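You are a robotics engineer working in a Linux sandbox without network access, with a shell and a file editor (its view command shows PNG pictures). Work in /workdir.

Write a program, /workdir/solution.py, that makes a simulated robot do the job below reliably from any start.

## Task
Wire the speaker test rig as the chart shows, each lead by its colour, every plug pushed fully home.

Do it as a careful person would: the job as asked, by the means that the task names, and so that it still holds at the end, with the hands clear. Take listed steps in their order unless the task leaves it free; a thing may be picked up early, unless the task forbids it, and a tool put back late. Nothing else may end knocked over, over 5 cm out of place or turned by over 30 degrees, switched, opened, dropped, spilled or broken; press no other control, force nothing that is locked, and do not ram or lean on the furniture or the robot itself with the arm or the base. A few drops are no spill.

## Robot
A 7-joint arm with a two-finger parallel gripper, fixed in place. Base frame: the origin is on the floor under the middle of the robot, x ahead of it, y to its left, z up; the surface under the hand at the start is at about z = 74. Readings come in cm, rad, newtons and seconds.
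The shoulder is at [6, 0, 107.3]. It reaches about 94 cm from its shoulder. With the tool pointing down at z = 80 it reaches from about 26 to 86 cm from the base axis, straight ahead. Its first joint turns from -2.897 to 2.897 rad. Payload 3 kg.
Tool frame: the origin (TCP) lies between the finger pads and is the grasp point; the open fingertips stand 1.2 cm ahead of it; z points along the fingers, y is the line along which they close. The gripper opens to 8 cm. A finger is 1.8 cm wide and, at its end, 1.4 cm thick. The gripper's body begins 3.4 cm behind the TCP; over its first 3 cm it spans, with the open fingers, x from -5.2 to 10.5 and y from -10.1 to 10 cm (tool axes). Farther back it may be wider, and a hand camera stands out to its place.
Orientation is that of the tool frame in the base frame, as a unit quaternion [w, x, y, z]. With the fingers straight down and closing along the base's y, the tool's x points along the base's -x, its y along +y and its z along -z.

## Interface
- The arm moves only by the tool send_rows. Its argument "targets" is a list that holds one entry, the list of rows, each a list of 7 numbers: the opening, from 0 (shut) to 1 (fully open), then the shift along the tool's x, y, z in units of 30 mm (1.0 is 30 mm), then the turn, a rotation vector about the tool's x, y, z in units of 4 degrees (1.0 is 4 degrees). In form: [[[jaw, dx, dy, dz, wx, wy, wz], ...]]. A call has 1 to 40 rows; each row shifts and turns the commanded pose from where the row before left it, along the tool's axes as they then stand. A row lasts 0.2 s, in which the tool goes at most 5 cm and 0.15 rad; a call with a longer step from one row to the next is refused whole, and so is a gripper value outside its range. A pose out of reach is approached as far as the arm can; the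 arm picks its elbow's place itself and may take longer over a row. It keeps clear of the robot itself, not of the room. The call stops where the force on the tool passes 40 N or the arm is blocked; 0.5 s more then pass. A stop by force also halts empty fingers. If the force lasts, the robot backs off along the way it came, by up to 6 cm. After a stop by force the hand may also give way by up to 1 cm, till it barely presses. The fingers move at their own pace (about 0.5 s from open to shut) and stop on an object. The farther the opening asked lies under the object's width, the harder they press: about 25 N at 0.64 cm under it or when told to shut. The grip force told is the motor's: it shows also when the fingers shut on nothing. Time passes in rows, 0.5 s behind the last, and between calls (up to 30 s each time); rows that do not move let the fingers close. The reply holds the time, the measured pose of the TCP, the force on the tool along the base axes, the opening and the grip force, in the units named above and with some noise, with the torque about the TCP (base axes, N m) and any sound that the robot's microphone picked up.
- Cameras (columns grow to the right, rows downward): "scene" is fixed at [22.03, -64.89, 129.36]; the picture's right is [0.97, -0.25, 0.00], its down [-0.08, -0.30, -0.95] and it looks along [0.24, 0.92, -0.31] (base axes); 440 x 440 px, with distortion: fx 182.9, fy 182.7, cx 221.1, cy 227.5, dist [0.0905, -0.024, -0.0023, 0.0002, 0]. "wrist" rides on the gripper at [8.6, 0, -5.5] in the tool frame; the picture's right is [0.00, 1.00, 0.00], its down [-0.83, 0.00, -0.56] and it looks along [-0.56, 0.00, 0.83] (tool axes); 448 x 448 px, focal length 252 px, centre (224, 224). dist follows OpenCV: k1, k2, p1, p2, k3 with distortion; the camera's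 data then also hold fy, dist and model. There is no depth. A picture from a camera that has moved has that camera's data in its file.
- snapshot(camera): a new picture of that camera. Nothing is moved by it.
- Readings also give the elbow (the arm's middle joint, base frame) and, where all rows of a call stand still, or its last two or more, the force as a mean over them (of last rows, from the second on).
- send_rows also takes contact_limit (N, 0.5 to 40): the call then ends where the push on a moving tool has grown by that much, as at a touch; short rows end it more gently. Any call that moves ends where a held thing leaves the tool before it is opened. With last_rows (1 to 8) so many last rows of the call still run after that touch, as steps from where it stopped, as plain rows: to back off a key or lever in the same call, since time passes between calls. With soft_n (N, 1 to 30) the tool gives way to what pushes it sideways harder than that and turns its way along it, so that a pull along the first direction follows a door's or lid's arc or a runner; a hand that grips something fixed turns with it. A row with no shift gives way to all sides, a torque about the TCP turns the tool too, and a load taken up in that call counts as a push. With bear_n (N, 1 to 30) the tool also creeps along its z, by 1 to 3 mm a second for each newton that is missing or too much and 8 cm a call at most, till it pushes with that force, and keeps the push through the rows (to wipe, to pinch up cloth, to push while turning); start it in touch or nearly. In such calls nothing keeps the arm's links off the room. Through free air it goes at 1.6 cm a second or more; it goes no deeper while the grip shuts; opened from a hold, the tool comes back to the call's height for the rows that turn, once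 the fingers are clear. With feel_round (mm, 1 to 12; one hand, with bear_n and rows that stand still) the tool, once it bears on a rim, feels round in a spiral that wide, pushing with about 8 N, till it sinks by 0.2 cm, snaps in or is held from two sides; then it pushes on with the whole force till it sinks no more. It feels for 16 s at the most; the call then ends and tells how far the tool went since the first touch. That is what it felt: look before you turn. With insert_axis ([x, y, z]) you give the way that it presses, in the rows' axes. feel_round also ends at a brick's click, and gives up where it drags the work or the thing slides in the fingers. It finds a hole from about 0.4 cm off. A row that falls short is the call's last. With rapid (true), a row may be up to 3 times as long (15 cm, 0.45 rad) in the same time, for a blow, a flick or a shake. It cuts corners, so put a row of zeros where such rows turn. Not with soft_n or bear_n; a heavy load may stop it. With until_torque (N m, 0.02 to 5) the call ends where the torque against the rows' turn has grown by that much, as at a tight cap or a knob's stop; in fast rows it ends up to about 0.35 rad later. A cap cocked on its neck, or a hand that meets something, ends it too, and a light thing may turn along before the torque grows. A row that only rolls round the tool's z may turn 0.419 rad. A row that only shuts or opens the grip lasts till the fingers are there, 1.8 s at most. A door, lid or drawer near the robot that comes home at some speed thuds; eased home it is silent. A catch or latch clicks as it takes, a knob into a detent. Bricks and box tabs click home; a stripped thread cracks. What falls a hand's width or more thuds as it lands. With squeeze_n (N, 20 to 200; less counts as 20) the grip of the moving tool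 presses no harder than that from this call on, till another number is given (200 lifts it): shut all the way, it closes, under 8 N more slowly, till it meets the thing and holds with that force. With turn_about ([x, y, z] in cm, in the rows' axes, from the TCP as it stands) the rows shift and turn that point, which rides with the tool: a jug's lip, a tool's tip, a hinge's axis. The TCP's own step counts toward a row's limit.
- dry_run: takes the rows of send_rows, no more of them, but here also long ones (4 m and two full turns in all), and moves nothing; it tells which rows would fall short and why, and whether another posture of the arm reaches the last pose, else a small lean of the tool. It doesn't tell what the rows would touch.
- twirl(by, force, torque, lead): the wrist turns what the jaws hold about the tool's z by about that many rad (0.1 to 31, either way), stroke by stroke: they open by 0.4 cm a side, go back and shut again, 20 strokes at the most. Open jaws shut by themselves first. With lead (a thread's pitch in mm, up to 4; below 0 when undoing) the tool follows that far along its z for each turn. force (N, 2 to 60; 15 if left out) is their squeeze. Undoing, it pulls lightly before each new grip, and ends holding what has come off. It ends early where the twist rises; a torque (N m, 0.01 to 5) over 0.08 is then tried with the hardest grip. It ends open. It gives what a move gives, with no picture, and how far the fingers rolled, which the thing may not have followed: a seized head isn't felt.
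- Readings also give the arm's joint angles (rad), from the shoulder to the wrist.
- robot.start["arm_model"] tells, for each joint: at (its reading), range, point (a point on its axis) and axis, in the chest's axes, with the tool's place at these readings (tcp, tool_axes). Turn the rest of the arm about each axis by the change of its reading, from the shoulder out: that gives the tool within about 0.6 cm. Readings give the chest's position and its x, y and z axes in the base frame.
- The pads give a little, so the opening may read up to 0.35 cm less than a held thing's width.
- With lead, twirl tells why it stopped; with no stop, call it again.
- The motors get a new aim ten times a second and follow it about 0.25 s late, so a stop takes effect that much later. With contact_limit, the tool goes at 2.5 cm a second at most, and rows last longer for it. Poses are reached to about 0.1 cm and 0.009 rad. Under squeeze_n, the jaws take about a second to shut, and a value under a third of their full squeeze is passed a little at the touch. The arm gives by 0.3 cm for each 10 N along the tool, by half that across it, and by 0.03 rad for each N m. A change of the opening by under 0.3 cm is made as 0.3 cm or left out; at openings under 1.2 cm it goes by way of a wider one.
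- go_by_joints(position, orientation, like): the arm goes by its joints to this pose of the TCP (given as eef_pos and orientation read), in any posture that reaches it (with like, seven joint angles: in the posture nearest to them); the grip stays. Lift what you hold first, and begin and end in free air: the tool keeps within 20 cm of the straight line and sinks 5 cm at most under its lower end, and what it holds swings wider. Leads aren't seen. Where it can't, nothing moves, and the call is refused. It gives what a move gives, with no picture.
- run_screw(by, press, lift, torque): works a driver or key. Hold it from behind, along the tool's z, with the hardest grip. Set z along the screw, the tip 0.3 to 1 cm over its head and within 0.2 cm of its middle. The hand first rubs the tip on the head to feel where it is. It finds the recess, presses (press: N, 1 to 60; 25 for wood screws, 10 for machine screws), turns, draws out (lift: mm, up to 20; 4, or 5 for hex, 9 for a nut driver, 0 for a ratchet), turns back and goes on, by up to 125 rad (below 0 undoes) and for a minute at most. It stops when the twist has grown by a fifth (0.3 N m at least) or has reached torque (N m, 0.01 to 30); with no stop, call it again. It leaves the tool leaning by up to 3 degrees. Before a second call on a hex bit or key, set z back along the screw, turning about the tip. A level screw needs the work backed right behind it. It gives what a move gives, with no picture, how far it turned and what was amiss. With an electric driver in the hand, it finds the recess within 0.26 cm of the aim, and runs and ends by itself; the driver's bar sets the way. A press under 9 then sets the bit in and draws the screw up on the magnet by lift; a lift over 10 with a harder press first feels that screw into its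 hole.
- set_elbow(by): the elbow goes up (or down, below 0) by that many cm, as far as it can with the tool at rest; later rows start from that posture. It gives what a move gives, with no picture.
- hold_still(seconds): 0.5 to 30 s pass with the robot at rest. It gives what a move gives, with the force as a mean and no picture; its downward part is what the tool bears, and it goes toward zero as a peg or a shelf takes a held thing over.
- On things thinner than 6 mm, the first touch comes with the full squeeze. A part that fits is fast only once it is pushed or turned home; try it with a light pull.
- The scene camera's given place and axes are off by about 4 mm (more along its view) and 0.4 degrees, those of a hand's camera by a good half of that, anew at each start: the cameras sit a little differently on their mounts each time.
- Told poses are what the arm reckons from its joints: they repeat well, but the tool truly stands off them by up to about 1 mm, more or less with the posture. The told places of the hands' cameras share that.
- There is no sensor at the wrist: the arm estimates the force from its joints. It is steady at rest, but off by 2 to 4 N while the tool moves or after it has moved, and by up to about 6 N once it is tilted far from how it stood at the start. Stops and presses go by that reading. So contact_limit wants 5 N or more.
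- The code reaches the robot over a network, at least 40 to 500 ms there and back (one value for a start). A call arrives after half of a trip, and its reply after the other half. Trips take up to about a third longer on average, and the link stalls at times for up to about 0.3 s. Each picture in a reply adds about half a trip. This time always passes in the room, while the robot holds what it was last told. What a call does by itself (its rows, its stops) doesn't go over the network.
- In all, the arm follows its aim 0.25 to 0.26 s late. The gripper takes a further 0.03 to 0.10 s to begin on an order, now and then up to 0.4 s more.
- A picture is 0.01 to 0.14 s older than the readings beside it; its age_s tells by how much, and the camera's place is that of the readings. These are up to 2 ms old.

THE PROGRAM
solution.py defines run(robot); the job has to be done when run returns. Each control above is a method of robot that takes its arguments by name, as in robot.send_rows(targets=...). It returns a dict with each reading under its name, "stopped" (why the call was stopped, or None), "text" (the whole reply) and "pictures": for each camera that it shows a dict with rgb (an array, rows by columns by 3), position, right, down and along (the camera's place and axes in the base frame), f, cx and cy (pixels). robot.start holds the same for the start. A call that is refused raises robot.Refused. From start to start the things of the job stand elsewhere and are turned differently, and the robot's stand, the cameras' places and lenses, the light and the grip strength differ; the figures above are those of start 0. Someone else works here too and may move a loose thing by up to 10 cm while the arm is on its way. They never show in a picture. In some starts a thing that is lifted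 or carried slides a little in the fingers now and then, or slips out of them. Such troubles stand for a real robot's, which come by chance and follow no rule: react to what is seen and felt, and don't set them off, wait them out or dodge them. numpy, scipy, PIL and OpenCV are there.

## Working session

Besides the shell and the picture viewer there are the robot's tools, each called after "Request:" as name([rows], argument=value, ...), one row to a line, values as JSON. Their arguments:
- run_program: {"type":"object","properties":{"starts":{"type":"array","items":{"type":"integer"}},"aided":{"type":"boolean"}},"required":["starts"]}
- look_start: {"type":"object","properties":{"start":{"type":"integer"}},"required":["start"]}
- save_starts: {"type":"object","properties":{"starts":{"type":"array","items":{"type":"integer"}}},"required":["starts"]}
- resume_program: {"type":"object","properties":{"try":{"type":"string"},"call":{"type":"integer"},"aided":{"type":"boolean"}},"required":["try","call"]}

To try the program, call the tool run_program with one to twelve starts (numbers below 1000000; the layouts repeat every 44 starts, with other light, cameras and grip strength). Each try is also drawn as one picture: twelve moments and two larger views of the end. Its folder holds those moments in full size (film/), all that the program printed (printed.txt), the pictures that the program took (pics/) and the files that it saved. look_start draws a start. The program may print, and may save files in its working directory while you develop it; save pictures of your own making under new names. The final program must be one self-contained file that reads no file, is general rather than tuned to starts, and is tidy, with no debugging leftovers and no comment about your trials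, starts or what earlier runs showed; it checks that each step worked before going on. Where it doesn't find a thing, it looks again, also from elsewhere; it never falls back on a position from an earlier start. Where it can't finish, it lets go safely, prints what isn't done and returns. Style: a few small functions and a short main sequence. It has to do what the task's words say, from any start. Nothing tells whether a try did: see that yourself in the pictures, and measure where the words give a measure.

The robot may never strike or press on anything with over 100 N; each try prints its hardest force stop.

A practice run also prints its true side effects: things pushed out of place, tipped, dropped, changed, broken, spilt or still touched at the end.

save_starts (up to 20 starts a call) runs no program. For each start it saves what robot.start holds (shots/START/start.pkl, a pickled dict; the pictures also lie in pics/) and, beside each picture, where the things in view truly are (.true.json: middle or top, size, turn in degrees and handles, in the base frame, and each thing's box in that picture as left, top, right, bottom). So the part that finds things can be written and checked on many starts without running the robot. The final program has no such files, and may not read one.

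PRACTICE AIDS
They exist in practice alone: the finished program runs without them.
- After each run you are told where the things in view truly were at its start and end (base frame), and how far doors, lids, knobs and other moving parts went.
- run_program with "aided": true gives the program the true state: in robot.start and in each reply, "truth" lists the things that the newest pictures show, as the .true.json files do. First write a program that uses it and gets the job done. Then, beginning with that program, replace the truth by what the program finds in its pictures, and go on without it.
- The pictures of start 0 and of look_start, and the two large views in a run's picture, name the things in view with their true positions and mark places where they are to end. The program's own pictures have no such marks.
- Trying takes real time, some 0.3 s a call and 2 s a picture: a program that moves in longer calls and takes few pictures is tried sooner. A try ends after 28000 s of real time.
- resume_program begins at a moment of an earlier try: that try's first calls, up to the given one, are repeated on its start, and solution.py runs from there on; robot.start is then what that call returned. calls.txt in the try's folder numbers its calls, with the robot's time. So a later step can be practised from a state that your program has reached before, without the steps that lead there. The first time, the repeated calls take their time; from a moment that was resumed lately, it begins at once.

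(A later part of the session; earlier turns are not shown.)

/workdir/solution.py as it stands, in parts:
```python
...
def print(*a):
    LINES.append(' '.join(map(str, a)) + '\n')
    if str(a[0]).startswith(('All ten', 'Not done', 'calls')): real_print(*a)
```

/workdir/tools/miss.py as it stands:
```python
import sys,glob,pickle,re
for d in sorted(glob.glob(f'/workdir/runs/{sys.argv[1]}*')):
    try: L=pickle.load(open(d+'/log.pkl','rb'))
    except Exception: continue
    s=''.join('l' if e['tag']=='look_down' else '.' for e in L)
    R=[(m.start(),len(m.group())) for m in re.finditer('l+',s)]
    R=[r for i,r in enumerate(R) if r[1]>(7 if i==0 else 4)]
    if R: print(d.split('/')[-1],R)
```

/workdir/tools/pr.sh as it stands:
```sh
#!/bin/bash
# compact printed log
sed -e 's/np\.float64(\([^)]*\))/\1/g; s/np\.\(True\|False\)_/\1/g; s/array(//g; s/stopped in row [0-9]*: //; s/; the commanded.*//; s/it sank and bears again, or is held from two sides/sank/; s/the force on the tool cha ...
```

View /workdir/runs/038_start146/film.png

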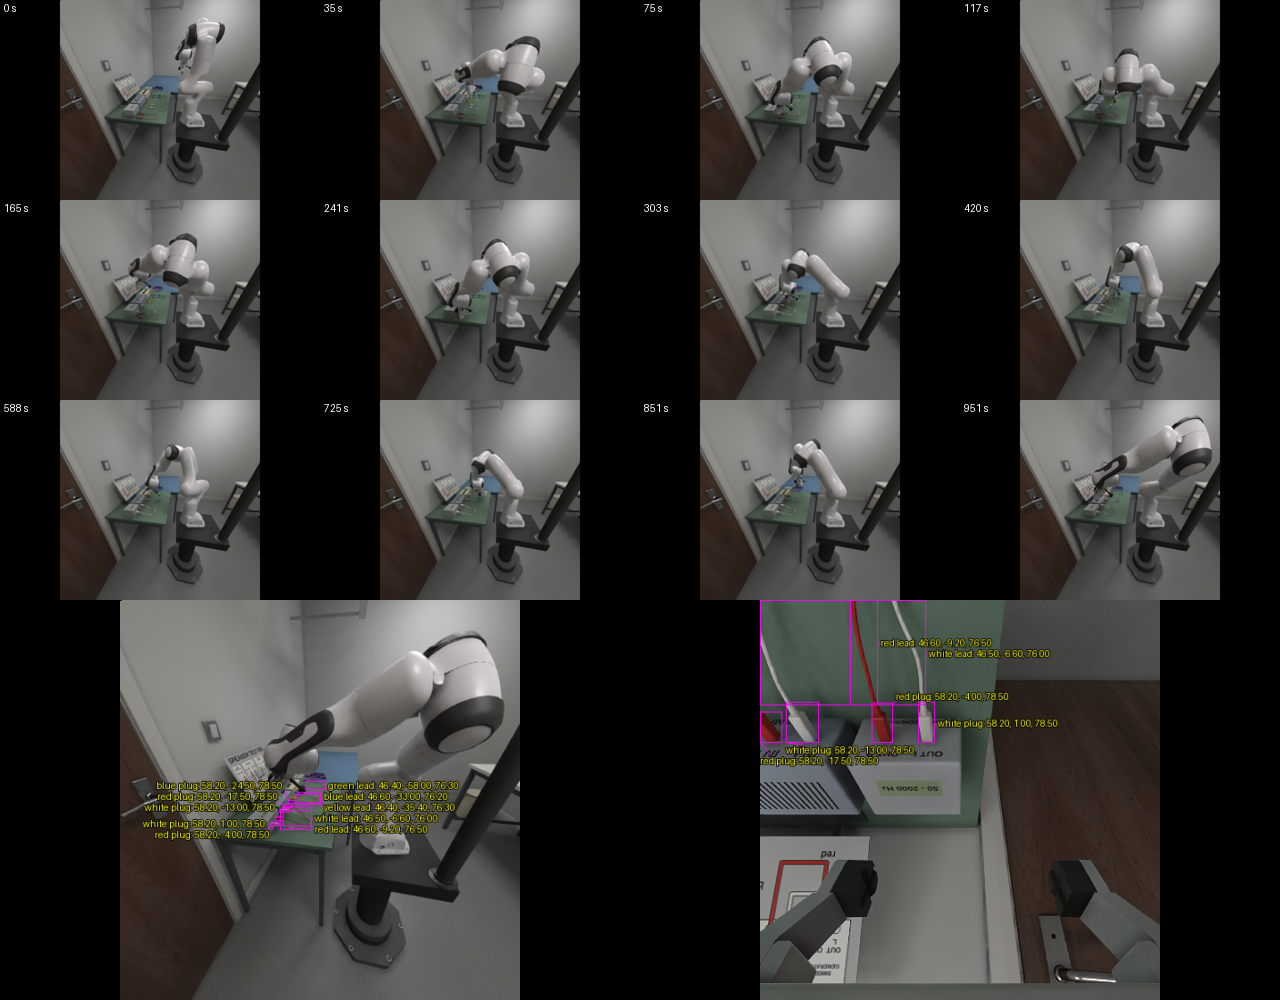

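Request:
run_program(starts=[190,234,214,213,240,251,253,261,229,235,252,237])

```text
start 190: the program ran to its end; ended at 882 s after 522 calls; force stops 0; side effects: none; picture: runs/039_start190/film.png
truly, at the start (base frame, cm): white lead middle [36.5, -19.7, 74.3]; white plug middle [48.5, -15.1, 74.7], turned -85.0 degrees; white plug middle [49.1, -22.1, 74.7], turned -85.0 degrees; red lead middle [42.2, 1.5, 74.3]; red plug middle [54.3, 5.9, 74.7], turned -86.0 degrees; red plug middle [54.8, -1.1, 74.7], turned -86.0 degrees; blue lead middle [40.5, -47.6, 74.3]; blue plug middle [52.6, -43.3, 74.7], turned -85.0 degrees; blue plug middle [53.2, -50.3, 74.7], turned -90.0 degrees; yellow lead middle [42.3, -32.1, 74.3]; yellow plug middle [54.4, -27.8, 74.7], turned -86.0 degrees; yellow plug middle [54.9, -34.8, 74.7], turned -86.0 degrees; green lead middle [32.0, -51.6, 74.4]; green plug middle [42.3, -45.3, 74.7], turned -74.0 degrees; green plug middle [44.1, -52.2, 74.7], turned -78.0 degrees
truly, at the end (base frame, cm): white lead middle [46.3, -5.7, 76.4]; white plug middle [58.2, 1.0, 78.5], turned -90.0 degrees; white plug middle [58.2, -13.0, 78.5], turned -90.0 degrees; red lead middle [46.3, -10.9, 76.3]; red plug middle [58.2, -4.0, 78.5], turned -90.0 degrees; red plug middle [58.2, -17.5, 78.5], turned -90.0 degrees; blue lead middle [47.6, -34.7, 76.6]; blue plug middle [58.2, -24.5, 78.5], turned -89.0 degrees; blue plug middle [58.2, -38.0, 78.5], turned -89.0 degrees; yellow lead middle [46.6, -36.2, 76.5]; yellow plug middle [58.2, -29.0, 78.5], turned -90.0 degrees; yellow plug middle [58.2, -43.0, 78.5], turned -90.0 degrees; green lead middle [46.3, -57.5, 76.2]; green plug middle [57.4, -51.0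, 78.5], turned -90.0 degrees; green plug middle [57.4, -62.5, 78.5], turned -90.0 degrees
truly, parts that move: door lever turns from 0 (shut) to 40 (open) degrees: -0 at the start, -0 to -0 on the way, -0 at the end
All ten plugs are home.
calls 521 pictures 84 time 875.0

start 234: the program ran to its end; ended at 928 s after 466 calls; force stops 0; side effects: none; picture: runs/039_start234/film.png
truly, at the start (base frame, cm): white lead middle [36.5, -19.7, 74.3]; white plug middle [48.5, -15.1, 74.7], turned -85.0 degrees; white plug middle [49.1, -22.1, 74.7], turned -85.0 degrees; red lead middle [42.2, 1.5, 74.3]; red plug middle [54.3, 5.9, 74.7], turned -86.0 degrees; red plug middle [54.8, -1.1, 74.7], turned -86.0 degrees; blue lead middle [40.5, -47.6, 74.3]; blue plug middle [52.6, -43.3, 74.7], turned -85.0 degrees; blue plug middle [53.2, -50.3, 74.7], turned -90.0 degrees; yellow lead middle [42.3, -32.1, 74.3]; yellow plug middle [54.4, -27.8, 74.7], turned -86.0 degrees; yellow plug middle [54.9, -34.8, 74.7], turned -86.0 degrees; green lead middle [32.0, -51.6, 74.4]; green plug middle [42.3, -45.3, 74.7], turned -74.0 degrees; green plug middle [44.1, -52.2, 74.7], turned -78.0 degrees
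truly, at the end (base frame, cm): white lead middle [46.3, -5.7, 76.4]; white plug middle [58.2, 1.0, 78.5], turned -90.0 degrees; white plug middle [58.2, -13.0, 78.5], turned -90.0 degrees; red lead middle [46.3, -10.9, 76.3]; red plug middle [58.2, -4.0, 78.5], turned -90.0 degrees; red plug middle [58.2, -17.5, 78.5], turned -90.0 degrees; blue lead middle [46.6, -32.9, 76.2]; yellow lead middle [46.6, -34.9, 76.3]
All ten plugs are home.
calls 465 pictures 79 time 920.8

start 214: the program ran to its end; ended at 854 s after 476 calls; force stops 0; side effects: none; picture: runs/039_start214/film.png
truly, at the start (base frame, cm): white lead middle [34.2, 27.8, 74.3]; white plug middle [34.2, 40.6, 74.7], turned -16.0 degrees; white plug middle [40.9, 38.8, 74.7], turned -16.0 degrees; red lead middle [14.0, 41.9, 74.3]; red plug middle [23.2, 50.9, 74.7], turned -61.0 degrees; red plug middle [26.6, 44.8, 74.7], turned -61.0 degrees; blue lead middle [40.3, 12.0, 74.3]; blue plug middle [50.0, 19.7, 74.7], turned -67.0 degrees; blue plug middle [53.4, 13.9, 74.7], turned -68.0 degrees; yellow lead middle [33.3, 19.2, 74.4]; yellow plug middle [42.7, 29.6, 74.7], turned -48.0 degrees; yellow plug middle [44.6, 22.3, 74.7], turned -52.0 degrees; green lead middle [52.5, -3.1, 74.3]; green plug middle [57.5, 8.0, 74.7], turned -41.0 degrees; green plug middle [62.7, 3.4, 74.7], turned -41.0 degrees
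truly, at the end (base frame, cm): white lead middle [28.1, 45.1, 76.5]; white plug middle [29.8, 59.5, 78.5], turned -45.0 degrees; white plug middle [39.7, 49.6, 78.5], turned -45.0 degrees; red lead middle [29.4, 43.2, 76.5]; red plug middle [33.4, 56.0, 78.5], turned -45.0 degrees; red plug middle [42.9, 46.5, 78.5], turned -45.0 degrees; blue lead middle [43.8, 28.8, 76.4]; blue plug middle [47.9, 41.5, 78.5], turned -45.0 degrees; blue plug middle [57.4, 32.0, 78.5], turned -45.0 degrees; yellow lead middle [47.6, 25.1, 76.3]; yellow plug middle [51.0, 38.3, 78.5], turned -45.0 degrees; yellow plug middle [61.0, 28.4, 78.5], turned -45.0 degrees; green lead middle [62.0, 10.4, 76.3]; green plug middle [66.0, 22.2, 78.5], turned -45.0 degrees; green plug middle [74.2, 14.1, 78.5], turned -45.0 degrees
All ten plugs are home.
calls 475 pictures 88 time 847.1

start 213: the program ran to its end; ended at 729 s after 429 calls; force stops 0; side effects: none; picture: runs/039_start213/film.png
truly, at the start (base frame, cm): white lead middle [43.7, 36.9, 74.3]; white plug middle [51.7, 47.0, 74.7], turned -54.0 degrees; white plug middle [55.8, 41.3, 74.7], turned -54.0 degrees; red lead middle [29.9, 48.1, 74.3]; red plug middle [38.6, 57.6, 74.7], turned -58.0 degrees; red plug middle [42.3, 51.7, 74.7], turned -58.0 degrees; blue lead middle [60.7, 6.0, 74.4]; blue plug middle [59.6, 18.8, 74.7], turned -10.0 degrees; blue plug middle [66.5, 17.6, 74.7], turned -11.0 degrees; yellow lead middle [47.3, 28.6, 74.3]; yellow plug middle [58.0, 35.7, 74.7], turned -72.0 degrees; yellow plug middle [60.1, 29.0, 74.7], turned -72.0 degrees; green lead middle [68.9, 5.3, 74.3]; green plug middle [76.0, 15.0, 74.7], turned -51.0 degrees; green plug middle [80.2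, 9.5, 74.7], turned -54.0 degrees
truly, at the end (base frame, cm): white lead middle [41.7, 45.4, 76.0]; white plug middle [44.0, 59.5, 78.5], turned -45.0 degrees; white plug middle [53.9, 49.6, 78.5], turned -45.0 degrees; red lead middle [43.1, 43.8, 76.4]; red plug middle [47.5, 56.0, 78.5], turned -45.0 degrees; red plug middle [57.1, 46.5, 78.5], turned -45.0 degrees; blue lead middle [58.2, 28.6, 76.4]; yellow lead middle [61.8, 25.0, 76.3]; green lead middle [76.4, 10.2, 76.3]
All ten plugs are home.
calls 428 pictures 73 time 721.6

start 240: the program ran to its end; ended at 865 s after 522 calls; force stops 0; side effects: none; picture: runs/039_start240/film.png
truly, at the start (base frame, cm): white lead middle [31.3, 33.3, 74.3]; white plug middle [42.1, 40.3, 74.7], turned -73.0 degrees; white plug middle [44.2, 33.6, 74.7], turned -73.0 degrees; red lead middle [16.2, 34.9, 74.3]; red plug middle [24.7, 44.6, 74.7], turned -57.0 degrees; red plug middle [28.5, 38.7, 74.7], turned -57.0 degrees; blue lead middle [48.0, 8.6, 74.3]; blue plug middle [54.4, 19.8, 74.7], turned -46.0 degrees; blue plug middle [59.3, 14.8, 74.7], turned -46.0 degrees; yellow lead middle [39.1, 18.5, 74.3]; yellow plug middle [47.1, 28.6, 74.7], turned -54.0 degrees; yellow plug middle [51.2, 22.9, 74.7], turned -54.0 degrees; green lead middle [60.5, -0.8, 74.3]; green plug middle [69.8, 7.0, 74.7], turned -67.0 degrees; green plug middle [72.6, 0.6, 74.7], turned -67.0 degrees
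truly, at the end (base frame, cm): white lead middle [30.6, 42.2, 76.2]; white plug middle [33.4, 56.0, 78.5], turned -45.0 degrees; white plug middle [43.3, 46.1, 78.5], turned -45.0 degrees; red lead middle [33.5, 39.1, 76.4]; red plug middle [36.9, 52.5, 78.5], turned -45.0 degrees; red plug middle [46.5, 42.9, 78.5], turned -45.0 degrees; blue lead middle [47.2, 25.5, 76.4]; blue plug middle [51.4, 38.0, 78.5], turned -45.0 degrees; blue plug middle [60.9, 28.4, 78.5], turned -45.0 degrees; yellow lead middle [51.0, 21.6, 76.3]; yellow plug middle [54.6, 34.8, 78.5], turned -45.0 degrees; yellow plug middle [64.5, 24.9, 78.5], turned -46.0 degrees; green lead middle [65.7, 6.7, 76.3]; green plug middle [69.6, 18.7, 78.5], turned -45.0 degrees; green plug middle [77.7, 10.5, 78.5], turned -45.0 degrees
All ten plugs are home.
calls 521 pictures 83 time 858.4

start 251: the program ran to its end; ended at 803 s after 445 calls; force stops 0; side effects: none; picture: runs/039_start251/film.png
truly, at the start (base frame, cm): white lead middle [41.2, 26.6, 74.3]; white plug middle [49.4, 36.2, 74.7], turned -55.0 degrees; white plug middle [53.6, 30.7, 74.7], turned -59.0 degrees; red lead middle [31.6, 31.7, 74.3]; red plug middle [38.9, 42.5, 74.7], turned -43.0 degrees; red plug middle [42.7, 37.4, 74.7], turned -49.0 degrees; blue lead middle [64.4, 4.9, 74.3]; blue plug middle [66.0, 17.7, 74.7], turned -23.0 degrees; blue plug middle [72.4, 15.0, 74.7], turned -23.0 degrees; yellow lead middle [56.9, 17.9, 74.3]; yellow plug middle [61.3, 30.1, 74.7], turned -36.0 degrees; yellow plug middle [67.0, 26.0, 74.7], turned -36.0 degrees; green lead middle [73.3, 9.5, 74.3]; green plug middle [80.2, 20.0, 74.7], turned -77.0 degrees; green plug middle [81.7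, 13.2, 74.7], turned -77.0 degrees
truly, at the end (base frame, cm): white lead middle [45.1, 41.9, 76.3]; white plug middle [47.5, 56.0, 78.5], turned -45.0 degrees; white plug middle [57.4, 46.1, 78.5], turned -45.0 degrees; red lead middle [47.3, 39.5, 76.1]; red plug middle [51.1, 52.5, 78.5], turned -45.0 degrees; red plug middle [60.6, 42.9, 78.5], turned -45.0 degrees; blue lead middle [62.8, 24.0, 76.4]; blue plug middle [75.1, 28.4, 78.5], turned -45.0 degrees; yellow lead middle [64.4, 22.6, 76.4]; yellow plug middle [68.7, 34.8, 78.5], turned -45.0 degrees; yellow plug middle [78.6, 24.9, 78.5], turned -45.0 degrees; green lead middle [83.7, 4.9, 76.4]; green plug middle [83.7, 18.6, 78.5], turned -44.0 degrees; green plug middle [91.8, 10.5, 78.5], turned -45.0 degrees
All ten plugs are home.
calls 444 pictures 76 time 795.4

start 253: the program ran to its end; ended at 784 s after 439 calls; force stops 0; side effects: none; picture: runs/039_start253/film.png
truly, at the start (base frame, cm): white lead middle [46.8, -13.6, 74.3]; white plug middle [55.3, -5.2, 74.7], turned -51.0 degrees; white plug middle [59.8, -10.6, 74.7], turned -51.0 degrees; red lead middle [46.8, 11.4, 74.3]; red plug middle [59.3, 14.5, 74.7], turned -92.0 degrees; red plug middle [59.1, 7.5, 74.7], turned -92.0 degrees; blue lead middle [41.5, -29.3, 74.3]; yellow lead middle [38.0, -21.7, 74.4]; yellow plug middle [50.6, -18.4, 74.7], turned -90.0 degrees; yellow plug middle [50.2, -25.4, 74.7], turned -91.0 degrees; green lead middle [44.6, -50.8, 74.3]
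truly, at the end (base frame, cm): white lead middle [51.5, 3.9, 76.2]; white plug middle [63.2, 11.0, 78.5], turned -90.0 degrees; white plug middle [63.2, -3.0, 78.5], turned -90.0 degrees; red lead middle [51.9, 1.1, 76.1]; red plug middle [63.2, 6.0, 78.5], turned -90.0 degrees; red plug middle [63.2, -7.5, 78.5], turned -90.0 degrees; blue lead middle [51.4, -22.1, 76.4]; blue plug middle [63.2, -14.5, 78.5], turned -90.0 degrees; yellow lead middle [51.7, -24.0, 76.4]; green lead middle [51.2, -46.7, 76.4]
All ten plugs are home.
calls 438 pictures 77 time 776.0

start 261: the program ran to its end; ended at 751 s after 460 calls; force stops 0; side effects: none; picture: runs/039_start261/film.png
truly, at the start (base frame, cm): white lead middle [39.8, 41.0, 74.3]; white plug middle [49.6, 49.4, 74.7], turned -66.0 degrees; white plug middle [52.5, 43.0, 74.7], turned -66.0 degrees; red lead middle [28.2, 41.7, 74.3]; red plug middle [33.7, 53.3, 74.7], turned -41.0 degrees; red plug middle [39.0, 48.7, 74.7], turned -41.0 degrees; blue lead middle [58.8, 11.3, 74.3]; blue plug middle [62.5, 23.6, 74.7], turned -33.0 degrees; blue plug middle [68.4, 19.8, 74.7], turned -33.0 degrees; yellow lead middle [49.5, 26.4, 74.3]; yellow plug middle [58.3, 35.8, 74.7], turned -59.0 degrees; yellow plug middle [61.9, 29.8, 74.7], turned -59.0 degrees; green lead middle [71.3, 2.8, 74.3]; green plug middle [76.5, 13.7, 74.7], turned -43.0 degrees; green plug middle [81.7, 9.0, 74.7], turned -43.0 degrees
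truly, at the end (base frame, cm): white lead middle [38.7, 48.6, 76.6]; white plug middle [40.4, 63.1, 78.5], turned -45.0 degrees; white plug middle [50.3, 53.2, 78.5], turned -45.0 degrees; red lead middle [40.0, 46.9, 76.3]; red plug middle [44.0, 59.5, 78.5], turned -45.0 degrees; red plug middle [53.5, 50.0, 78.5], turned -45.0 degrees; blue lead middle [54.6, 32.1, 76.4]; yellow lead middle [58.2, 28.6, 76.3]; green lead middle [72.8, 13.8, 76.3]
truly, parts that move: door lever turns from 0 (shut) to 40 (open) degrees: -0 at the start, -0 to -0 on the way, -0 at the end
All ten plugs are home.
calls 459 pictures 78 time 743.9

start 229: the program ran to its end; ended at 832 s after 452 calls; force stops 0; side effects: none; picture: runs/039_start229/film.png
truly, at the start (base frame, cm): white lead middle [42.2, -24.3, 74.3]; white plug middle [52.0, -15.9, 74.7], turned -65.0 degrees; white plug middle [54.9, -22.3, 74.7], turned -65.0 degrees; red lead middle [37.0, 0.1, 74.3]; red plug middle [49.8, 0.9, 74.7], turned -102.0 degrees; red plug middle [48.4, -5.9, 74.7], turned -102.0 degrees; blue lead middle [30.5, -47.1, 74.4]; blue plug middle [41.0, -39.5, 74.7], turned -70.0 degrees; yellow lead middle [40.6, -37.3, 74.3]; yellow plug middle [51.1, -29.8, 74.7], turned -70.0 degrees; yellow plug middle [53.4, -36.4, 74.7], turned -70.0 degrees; green lead middle [41.4, -48.1, 74.3]
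truly, at the end (base frame, cm): white lead middle [46.5, -7.2, 76.3]; white plug middle [58.2, 1.0, 78.5], turned -90.0 degrees; white plug middle [58.2, -13.0, 78.5], turned -90.0 degrees; red lead middle [46.5, -9.4, 76.5]; red plug middle [58.2, -4.0, 78.5], turned -90.0 degrees; red plug middle [58.2, -17.5, 78.5], turned -90.0 degrees; blue lead middle [46.4, -30.7, 76.3]; blue plug middle [58.2, -24.5, 78.5], turned -90.0 degrees; yellow lead middle [46.4, -36.3, 76.2]; green lead middle [46.2, -56.0, 76.3]
All ten plugs are home.
calls 451 pictures 85 time 824.9

start 235: the program ran to its end; ended at 649 s after 429 calls; force stops 0; side effects: none; picture: runs/039_start235/film.png
truly, at the start (base frame, cm): white lead middle [34.6, 32.5, 74.3]; white plug middle [34.9, 45.4, 74.7], turned -17.0 degrees; white plug middle [41.6, 43.4, 74.7], turned -17.0 degrees; red lead middle [20.4, 47.6, 74.3]; red plug middle [28.6, 57.6, 74.7], turned -55.0 degrees; red plug middle [32.6, 51.8, 74.7], turned -55.0 degrees; blue lead middle [50.8, 8.0, 74.4]; blue plug middle [48.9, 20.9, 74.7], turned -8.0 degrees; blue plug middle [56.2, 19.6, 74.7], turned -5.0 degrees; yellow lead middle [46.7, 20.8, 74.3]; yellow plug middle [50.5, 33.2, 74.7], turned -33.0 degrees; yellow plug middle [56.3, 29.3, 74.7], turned -32.0 degrees; green lead middle [60.1, 14.5, 74.3]; green plug middle [64.8, 25.6, 74.7], turned -40.0 degrees; green plug middle [70.2, 21.2, 74.7], turned -40.0 degrees
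truly, at the end (base frame, cm): white lead middle [30.9, 48.9, 76.5]; white plug middle [33.4, 63.1, 78.5], turned -45.0 degrees; white plug middle [43.3, 53.2, 78.5], turned -45.0 degrees; red lead middle [32.4, 47.5, 76.4]; red plug middle [36.9, 59.5, 78.5], turned -45.0 degrees; red plug middle [46.5, 50.0, 78.5], turned -45.0 degrees; blue lead middle [47.5, 32.2, 76.3]; yellow lead middle [51.6, 28.2, 76.2]
All ten plugs are home.
calls 428 pictures 72 time 642.0

start 252: the program ran to its end; ended at 801 s after 437 calls; force stops 0; side effects: none; picture: runs/039_start252/film.png
truly, at the start (base frame, cm): white lead middle [29.7, 32.7, 74.3]; white plug middle [37.4, 43.1, 74.7], turned -52.0 degrees; white plug middle [41.6, 37.5, 74.7], turned -52.0 degrees; red lead middle [23.5, 42.9, 74.3]; red plug middle [28.0, 55.0, 74.7], turned -36.0 degrees; red plug middle [33.7, 50.9, 74.7], turned -36.0 degrees; blue lead middle [34.2, 11.0, 74.2]; blue plug middle [43.4, 20.0, 74.7], turned -62.0 degrees; blue plug middle [46.8, 13.8, 74.7], turned -62.0 degrees; yellow lead middle [52.3, 12.9, 74.3]; yellow plug middle [53.2, 25.7, 74.7], turned -20.0 degrees; yellow plug middle [59.8, 23.3, 74.7], turned -20.0 degrees; green lead middle [62.1, 3.1, 74.3]; green plug middle [68.0, 13.7, 74.7], turned -46.0 degrees; green plug middle [72.9, 8.6, 74.7], turned -46.0 degrees
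truly, at the end (base frame, cm): white lead middle [31.2, 41.7, 76.4]; white plug middle [33.4, 56.0, 78.5], turned -45.0 degrees; white plug middle [43.3, 46.1, 78.5], turned -45.0 degrees; red lead middle [32.6, 40.1, 76.4]; red plug middle [36.9, 52.5, 78.5], turned -45.0 degrees; red plug middle [46.5, 42.9, 78.5], turned -45.0 degrees; blue lead middle [47.3, 25.4, 76.3]; blue plug middle [51.4, 38.0, 78.5], turned -45.0 degrees; blue plug middle [61.0, 28.4, 78.5], turned -45.0 degrees; yellow lead middle [51.3, 21.4, 76.3]; yellow plug middle [54.6, 34.8, 78.5], turned -45.0 degrees; yellow plug middle [64.5, 24.9, 78.5], turned -45.0 degrees; green lead middle [65.8, 6.7, 76.3]; green plug middle [69.6, 18.7, 78.5], turned -45.0 degrees; green plug middle [77.7, 10.5, 78.5], turned -45.0 degrees
truly, parts that move: door lever turns from 0 (shut) to 40 (open) degrees: -0 at the start, -0 to -0 on the way, -0 at the end
All ten plugs are home.
calls 436 pictures 74 time 793.4

start 237: the program ran to its end; ended at 652 s after 431 calls; force stops 0; side effects: none; picture: runs/039_start237/film.png
truly, at the start (base frame, cm): white lead middle [36.8, 20.6, 74.3]; white plug middle [41.0, 32.8, 74.7], turned -35.0 degrees; white plug middle [46.7, 28.8, 74.7], turned -35.0 degrees; red lead middle [26.7, 30.5, 74.3]; red plug middle [31.1, 42.6, 74.7], turned -36.0 degrees; red plug middle [36.8, 38.5, 74.7], turned -36.0 degrees; blue lead middle [59.6, 5.7, 74.3]; blue plug middle [65.1, 17.3, 74.7], turned -41.0 degrees; blue plug middle [70.4, 12.7, 74.7], turned -41.0 degrees; yellow lead middle [42.6, 9.8, 74.3]; yellow plug middle [48.9, 21.1, 74.7], turned -45.0 degrees; yellow plug middle [53.8, 16.1, 74.7], turned -45.0 degrees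; green lead middle [70.9, -3.6, 74.3]; green plug middle [72.7, 8.4, 74.7], turned -25.0 degrees; green plug middle [79.0, 5.4, 74.7], turned -25.0 degrees
truly, at the end (base frame, cm): white lead middle [38.3, 34.7, 76.4]; white plug middle [40.4, 48.9, 78.5], turned -45.0 degrees; white plug middle [50.3, 39.0, 78.5], turned -45.0 degrees; red lead middle [39.7, 32.9, 76.5]; red plug middle [44.0, 45.4, 78.5], turned -45.0 degrees; red plug middle [53.5, 35.9, 78.5], turned -45.0 degrees; blue lead middle [56.6, 16.5, 76.5]; blue plug middle [68.0, 21.3, 78.5], turned -45.0 degrees; yellow lead middle [57.8, 14.8, 76.5]; yellow plug middle [61.7, 27.7, 78.5], turned -45.0 degrees; yellow plug middle [71.6, 17.8, 78.5], turned -45.0 degrees; green lead middle [72.8, -0.4, 76.3]; green plug middle [76.6, 11.6, 78.5], turned -45.0 degrees; green plug middle [84.8, 3.5, 78.5], turned -45.0 degrees
truly, parts that move: door lever turns from 0 (shut) to 40 (open) degrees: -0 at the start, -0 to -0 on the way, -0 at the end
All ten plugs are home.
calls 430 pictures 76 time 645.6
```

```bash
cd /workdir && python3 tools/sum.py 039 | cut -c1-200; python3 tools/miss.py 039; for r in runs/039*; do echo -n "$(basename $r): "; bash tools/pr.sh $(basename $r) | grep "^ gap" | tail -10 | awk '{printf "%s ", $4}'; echo; done
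```

```text
# 039_start190 0  29 0.14 | order 31002547698888
   28 white 0 [-11.3 -16.2 74.7 4.7 1. -4.4] cost 1.58 at [-9.9 0. 0.7] head 4 tilt 8 w 2.2 side 0.0 CABLE score 3.3 | short 0.05 | opening 0.30 force 34 | put down at [-30.5 -22.2 75.4] | NOT PLUGGED
   74 green 8 [-13.5 -39.6 75.2 -37.4 -1.2 -12.9] cost 1.46 at [-4.2 -2.9 1.1] head 60 tilt 8 w 2.2 side 0.0 CABLE score 2.9 | short 0.08 | opening 0.27 force 34 | put down at [-23.9 -46.6 75.4] | [40
   78 green 8 [-15.9 -40.6 75.3 31.5 -4.5 -3.3] cost 4.05 at [ 0.6 -0.2 1.3] head 1 tilt 15 w 3.6 side 2.2 BODY score 2.8 | short 0.08 | opening 0.30 force 34 | put down at [-15.4 -46.8 76.1] | [433] 
   82 green 8 [-12.1 -40.8 74.7 23.2 -1.9 -6.3] cost 1.51 at [-6.9 -1.1 0.6] head 52 tilt 8 w 2.2 side 0.0 CABLE score 3.6 | short 0.09 | opening 0.27 force 34 | put down at [-24.1 -52.9 75.4] | NOT P
   final 0.07 0.07 0.13 0.10 0.12 0.08 0.13 0.15 0.14 0.10 ['All ten plugs are home.', 'calls 521 pictures 84 time 875.0']
# 039_start213 0  29 0.15 | order 02753144689
   50 blue 4 [-17.7 -39.3 74.7 31. 1.2 -0.4] cost 1.35 at [-4. -0. 0.7] head 33 tilt 8 w 2.2 side 0.0 CABLE score 3.9 | short 0.08 | opening 0.27  | put down at [-28.5 -33.3 75.4] | NOT PLUGGED
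   62 blue 6 [-15.2 -44.8 74.7 -51.2 -0.2 7.6] cost 1.09 at [-0.2 -0.2 1.4] head -51 tilt 15 w 2.3 side 0.0 fit score 4.3 | short 0.09 | opening 1.31  | lift at [ 0. -1.] | held [ 0.27 0.2 -1.73 -0.14
   final 0.09 0.12 0.07 0.06 0.09 0.07 0.11 0.06 0.12 0.14 ['All ten plugs are home.', 'calls 428 pictures 73 time 721.6']
# 039_start214 2  28 0.11 | order 57023144689
   57 red 1 [-11.9 -1.8 74.7 30. 0.9 -1.6] cost 0.95 at [-0.5 -0. 0.9] head 45 tilt 15 w 3.5 side 1.0 fit score 4.3 | short 0.07 | opening 1.33  | lift at [-2.7 2.7] | held [ 1.06 0.03 -1.43 0.09 -9.0
   63 blue 4 [-18.5 -45.6 74.7 -44.5 0.5 7.2] cost 0.31 at [-0.5 -0. 1.4] head -44 tilt 20 w 3.0 side 0.0 fit score 4.2 | short 0.08 | opening 1.33  | lift at [-3. 1.9] | held [ 0.26 0.04 -1.65 -0.07 
   88 green 9 [-16. -63.8 74.7 -58.4 1.8 9. ] cost 0.00 at [-0.5 -0. 1. ] head -58 tilt 15 w 3.0 side 0.0 fit score 4.3 | short 0.09 | opening 1.33  | lift at [ 0. -0.] | held [ 0.45 -0.02 -1.26 -0.16
   final 0.10 0.08 0.05 0.05 0.07 0.10 0.02 0.01 0.07 0.11 ['All ten plugs are home.', 'calls 475 pictures 88 time 847.1']
# 039_start229 0  28 0.13 | order 02319857466
   80 blue 6 [-12.3 -53.2 74.8 -42.2 -2.2 4.7] cost 1.44 at [-6.3 1. 0.7] head -67 tilt 8 w 2.2 side 0.0 CABLE score 4.3 | short 0.11 | opening 0.27  | put down at [-23.5 -41.5 75.4] | NOT PLUGGED
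   final 0.07 0.05 0.07 0.04 0.09 0.09 0.02 0.06 0.07 0.10 ['All ten plugs are home.', 'calls 451 pictures 85 time 824.9']
# 039_start234 0  29 0.08 | order 310025476988
   28 white 0 [-11.4 -16.2 74.7 4.6 0.5 -5.7] cost 1.56 at [-9.2 -0. 0.7] head 5 tilt 8 w 2.2 side 0.0 CABLE score 3.4 | short 0.08 | opening 0.32  | put down at [-29.8 -22. 75.4] | NOT PLUGGED
   46 yellow 5 [ -5.5 -28.9 74.7 4.4 1.9 0.6] cost 0.00 at [-0.5 -0. 0.9] head 4 tilt 15 w 3.0 side 0.0 fit score 4.2 | short 0.11 | opening 1.33  | lift at [-4.7 0. ] | held [ 0.43 0.1 -1.16 0.19 -14
   77 green 8 [-12.5 -39.7 74.8 -33.1 -1.2 2.5] cost 1.50 at [-4.5 -3.5 0.5] head 71 tilt 8 w 2.2 side 0.0 CABLE score 2.8 | short 0.01 | opening 0.29  | put down at [-23. -49.1 75.4] | [406] stop in 
   final 0.07 0.10 0.07 0.10 0.07 0.11 0.06 0.04 0.07 0.10 ['All ten plugs are home.', 'calls 465 pictures 79 time 920.8']
# 039_start235 1 ] 27 0.1 | order 10239857446
   63 blue 4 [-14.4 -41.3 74.8 26. -0.4 -4.8] cost 1.32 at [0.6 0.2 0.9] head 26 tilt 15 w 2.3 side 0.0 BODY score 4.4 | short 0.09 | opening 1.32  | put down at [-11.4 -38.1 75.7] | [334] stop in ['p
   final 0.03 0.04 0.08 0.16 0.10 0.11 0.14 0.15 0.13 0.10 ['All ten plugs are home.', 'calls 428 pictures 72 time 642.0']
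# 039_start237 0  28 0.17 | order 0231469875
   final 0.11 0.11 0.05 0.08 0.05 0.02 0.05 0.01 0.01 0.28 0.06 0.06 0.05 0.06 0.05 0.02 0.08 0.03 0.05 0.11 ['All ten plugs are home.', 'calls 430 pictures 76 time 645.6']
# 039_start240 0  28 0.11 | order 0312257446689
   35 white 2 [ -3.7 -28.5 74.8 -60.6 -0.6 6.7] cost 1.86 at [-16.3 -2.7 2. ] head -48 tilt 8 w 2.2 side 0.0 CABLE score 4.1 | short 0.08 | opening 0.28  | put down at [-24.1 -11.8 75.4] | [161] stop 
   57 blue 4 [-12.4 -40.5 74.6 -0.5 1.4 -6.3] cost 1.54 at [-9.1 0.2 0.7] head -1 tilt 8 w 2.2 side 0.0 CABLE score 4.2 | short 0.10 | opening 0.31  | put down at [-29.6 -24.3 75.4] | NOT PLUGGED
   69 blue 6 [-23.3 -39.2 74.9 -85.5 -1. 10.5] cost 0.00 at [-0.5 0. 0.9] head -86 tilt 15 w 3.0 side 0.0 fit score 4.3 | short 0.10 | opening 1.32  | lift at [ 0. -0.] | held [ 0.26 -0.1 -1.34 -0.09 
   final 0.07 0.09 0.09 0.09 0.08 0.08 0.08 0.06 0.06 0.15 ['All ten plugs are home.', 'calls 521 pictures 83 time 858.4']
# 039_start251 0  29 0.11 | order 03122985467
   35 white 2 [ -2.6 -28.1 74.8 -69.3 1.2 9.1] cost 1.85 at [-14.7 -5.3 3. ] head -39 tilt 8 w 2.2 side 0.0 CABLE score 3.9 | short 0.02 | opening 0.25 force 34 | put down at [-24.7 -12.4 75.4] | [153
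   final 0.09 0.05 0.10 0.13 0.15 0.12 0.08 0.04 0.11 0.10 ['All ten plugs are home.', 'calls 444 pictures 76 time 795.4']
# 039_start252 0  29 0.09 | order 23107546689
   59 blue 6 [-22.4 -42. 74.8 -82.8 -0.4 10. ] cost 0.09 at [-0.5 0. 0.9] head -83 tilt 15 w 3.0 side 1.0 fit score 4.3 | short 0.11 | opening 1.33  | lift at [-0.1 -1.9] | put down at [-17.5 -46. 75.
   final 0.02 0.03 0.08 0.03 0.09 0.03 0.08 0.09 0.11 0.06 ['All ten plugs are home.', 'calls 436 pictures 74 time 793.4']
# 039_start253 3 ] 29 0.1 | order 31570244689
   50 white 2 [ -4.9 -21.5 74.8 -12.5 1.9 -2.2] cost 1.12 at [-1.3 -0.2 1.4] head 17 tilt 26 w 3.6 side 0.0 fit score 4.4 | short 0.08 | opening 1.29  | lift at [-4.5 -0. ] | held [ 0.77 -0.15 -2.16 0
   56 blue 4 [-10.6 -40.7 74.7 -19.8 0.5 -4. ] cost 1.67 at [-12.3 0.1 0.7] head -20 tilt 8 w 2.2 side 0.0 CABLE score 4.2 | short 0.07 | opening 0.31  | put down at [-19.4 -26.2 75.4] | NOT PLUGGED
   final 0.01 0.07 0.06 0.11 0.09 0.06 0.06 0.08 0.08 0.07 ['All ten plugs are home.', 'calls 438 pictures 77 time 776.0']
# 039_start261 2  29 0.12 | order 102335744689
   36 red 3 [-10.3 -12. 74.7 -32.1 3. 3.7] cost 1.77 at [-14.1 2.8 0.7] head -62 tilt 8 w 2.2 side 0.0 CABLE score 4.3 | short 0.08 | opening 0.32  | put down at [-22.7 5. 75.4] | NOT PLUGGED
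   58 blue 4 [-14. -43.7 74.6 12.6 1. 4. ] cost 1.34 at [-4.1 -0. 0.7] head 13 tilt 8 w 2.2 side 0.0 CABLE score 4.2 | short 0.10 | opening 0.28  | put down at [-22.8 -47.2 75.4] | NOT PLUGGED
   final 0.02 0.07 0.05 0.03 0.07 0.05 0.07 0.05 0.07 0.12 ['All ten plugs are home.', 'calls 459 pictures 78 time 743.9']
039_start214 [(21, 7)]
039_start229 [(17, 11), (38, 5)]
039_start240 [(29, 5)]
039_start251 [(29, 5)]
039_start252 [(35, 5)]
039_start253 [(32, 5)]
039_start190: 0.07 0.07 0.13 0.10 0.12 0.08 0.13 0.15 0.14 0.10 
039_start213: 0.09 0.12 0.07 0.06 0.09 0.07 0.11 0.06 0.12 0.14 
039_start214: 0.10 0.08 0.05 0.05 0.07 0.10 0.02 0.01 0.07 0.11 
039_start229: 0.07 0.05 0.07 0.04 0.09 0.09 0.02 0.06 0.07 0.10 
039_start234: 0.07 0.10 0.07 0.10 0.07 0.11 0.06 0.04 0.07 0.10 
039_start235: 0.03 0.04 0.08 0.16 0.10 0.11 0.14 0.15 0.13 0.10 
039_start237: 0.06 0.06 0.05 0.06 0.05 0.02 0.08 0.03 0.05 0.11 
039_start240: 0.07 0.09 0.09 0.09 0.08 0.08 0.08 0.06 0.06 0.15 
039_start251: 0.09 0.05 0.10 0.13 0.15 0.12 0.08 0.04 0.11 0.10 
039_start252: 0.02 0.03 0.08 0.03 0.09 0.03 0.08 0.09 0.11 0.06 
039_start253: 0.01 0.07 0.06 0.11 0.09 0.06 0.06 0.08 0.08 0.07 
039_start261: 0.02 0.07 0.05 0.03 0.07 0.05 0.07 0.05 0.07 0.12 
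```

```bash
cd /workdir && cat tools/build.sh && bash tools/build.sh final && python3 - <<'E'
import ast,re,collections
src=open('/workdir/solution.py').read(); tree=ast.parse(src)
print('lines',src.count('\n'),'long',[i+1 for i,l in enumerate(src.split('\n')) if len(l)>120])
loads=collections.Counter()
for n in ast.walk(tree):
    if isinstance(n,ast.Name) and isinstance(n.ctx,ast.Load): loads[n.id]+=1
    if isinstance(n,ast.Attribute) and isinstance(n.ctx,ast.Load): loads[n.attr]+=1
defs=[n.name for n in ast.walk(tree) if isinstance(n,(ast.FunctionDef,ast.ClassDef))]
defs+=[a.asname or a.name for n in ast.walk(tree) if isinstance(n,(ast.Import,ast.ImportFrom)) for a in n.names]
defs+=[t.id for n in tree.body if isinstance(n,ast.Assign) for x in n.targets for t in ast.walk(x) if isinstance(t,ast.Name)]
print('unused',[d for d in defs if not loads[d]])
for f in ast.walk(tree):
    if isinstance(f,ast.FunctionDef):
        st={n.id for n in ast.walk(f) if isinstance(n,ast.Name) and isinstance(n.ctx,ast.Store)}|{a.arg for a in f.args.args}
        ld={n.id for n in ast.walk(f) if isinstance(n,ast.Name) and isinstance(n.ctx,ast.Load)}
        u=st-ld-{'_','self'}
        if u: print(f.name,u)
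print('longest',sorted(((f.end_lineno-f.lineno+1,f.name) for f in ast.walk(tree) if isinstance(f,ast.FunctionDef)),reverse=True)[:8])
print([l for l in src.split('\n') if re.search(r'print\(|open\(|pickle|truth|#D|Recorder|note\(',l)])
print([l for l in src.split('\n') if '#' in l])
print('triple blank' ,len(re.findall(r'\n\n\n\n',src)))
E
tail -95 solution.py
```

```text
#!/bin/bash
cd /workdir/src
if [ "$1" = final ]; then cat a_arm.py b_view.py c_plug.py d_plan.py e_act.py | grep -v '#D$' > ../solution.py
else cat a_arm.py b_view.py c_plug.py d_plan.py e_act.py z_dev.py > ../solution.py; fi
python3 -m py_compile ../solution.py && wc -l ../solution.py
1199 ../solution.py
lines 1199 long []
unused []
longest [(32, 'plug_in'), (32, 'next_job'), (28, 'work_on'), (28, 'find_edges'), (25, 'spot_plugs'), (23, 'chart_terminals'), (23, 'adjust'), (21, 'match_socket_row')]
["        print('All ten plugs are home.')", "        print(f'Not done: {trouble}. Sockets with no plug home, counted from the left: {left}')"]
["# The rig: heights, and each socket's place, hole radius and the length of the pin that it takes.", "# The leads' colours as log(red / green) and log(blue / green), counted from the bench's colour.", "# A plug's body is a box with these inner corners, rounded off by ROUND.", '# The outermost points of the hand, in its own frame.', '# A gentle squeeze lets a plug align with its socket; a firm one keeps it from sliding in the last push.', '# ---------------------------------------------------------------- the arm', '# ---------------------------------------------------------------- pictures', '# ---------------------------------------------------------------- finding the rig and reading the chart', '# ---------------------------------------------------------------- finding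 plugs and cables', '# ---------------------------------------------------------------- planning', '# ---------------------------------------------------------------- handling']
triple blank 0
        ready = draw_out(arm, grip, lifting_spot(grip, obstacles))
    plugged = ready and plug_in(arm, bench, socket, np.array([*middle, 0, -grip.tilt, 0]))
    if not plugged:
        free = not arm.state['stopped']
        if gripped and arm.state['opening'] > 0.08:
            free &= put_down(arm, *shifting_pose(arm, bench, plug, socket, grip, obstacles))
        if not free:
            bench.held_back[socket] = grip.part
    let_go(arm)
    if plugged:
        bench.forget(plug)
        make_sure(arm, bench, socket)
    withdraw(arm)


def plug_in_loose_ends(arm, bench):
    """Work on one plug after another; a close look may change the choice, but not twice running."""
    searched_with, worked = None, True
    while True:
        if bench.lacks_plugs() and (searched_with != len(bench.filled) or not bench.loose):
            searched_with = len(bench.filled)
            search_bench(arm, bench)
        if not pair_up(bench):
            return
        plug, socket = next_job(bench)
        place, looks = plug.pose[:2], look_closely(arm, plug)
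        bench.update(looks)
        jobs = sorted(pair_up(bench), key=lambda job: distance(job[0].pose[:2], place))
        if jobs:
            plug, socket = next_job(bench) if worked else jobs[0]
        bench.tries[socket] += 1
        believed = plug.score > SURE_SCORE or searched_with == len(bench.filled)
        worked = jobs and believed and distance(plug.pose[:2], place) < 9
        if worked:
            work_on(arm, bench, plug, socket, looks)


def uncover(arm, bench, socket):
    """Pull a plug that other leads hide into the open, by the free end of its cable."""
    colour = bench.wiring[socket]
    looks = [look_down(arm, -14, SOCKET_Y[socket] + side, 96) for side in (11, -11)]
    ends = sorted(cable_ends(trace_cables(looks, colour)),
                  key=lambda end: sum(distance(end[:3], anchor) for anchor in bench.anchors(colour)))
    if ends:
        plug, bench.held_back[socket] = Plug(colour, ends[-1], 0), 'body'
        work_on(arm, bench, plug, socket, look_closely(arm, plug))


def inspect_sockets(arm, bench):
    """Look at all sockets; gives the poses of the plugs that are in them but not home."""
    looks, poses = [], {}
    arm.rise(BOX_TOP + 6)
    arm.set_jaws(8)
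    for y in sorted(np.arange(4, -64, -9.5), reverse=bool(arm.place[1] > -30)):
        if arm.travel([-8, y, 87], frame(0, 20)):
            looks.append(arm.look())
    for socket in range(10):
        looks.sort(key=lambda look: abs(look.place[1] - SOCKET_Y[socket]))
        poses[socket] = seated_plug(looks[:2], bench, socket)
    bench.filled = {socket for socket, pose in poses.items() if pose is not None}
    return {socket: poses[socket] for socket in bench.filled if gap_of(poses[socket]) > HOME_GAP}


def wire_up(arm, bench):
    for rounds_left in (4, 3, 2, 1, 0):
        plug_in_loose_ends(arm, bench)
        proud = inspect_sockets(arm, bench)
        if len(bench.filled) == 10 and not proud:
            return
        if not rounds_left:
            break
        for socket, pose in proud.items():
            arm.rise(HIGH)
            arm.travel([-9, SOCKET_Y[socket], HIGH], frame(0, 20))
            push_again(arm, bench, socket, pose, afresh=rounds_left in (3, 2))
            withdraw(arm)
        for colour in HUE:
            if bench.empty_sockets(colour) and not bench.plugs(colour):
                uncover(arm, bench, bench.empty_sockets(colour)[0])
    bench.filled -= proud.keys()
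    raise Stuck('some plugs could not be found, taken or pushed home')


def run(robot):
    arm, bench = Arm(robot), Bench()
    try:
        locate_rig(arm)
        bench.wiring = read_chart(arm)
        wire_up(arm, bench)
        print('All ten plugs are home.')
    except (Stuck, robot.Refused) as trouble:
        left = [socket + 1 for socket in range(10) if socket not in bench.filled]
        print(f'Not done: {trouble}. Sockets with no plug home, counted from the left: {left}')
        let_go(arm)
    arm.creep([*arm.place[:2], max(arm.place[2], HIGH)])
```

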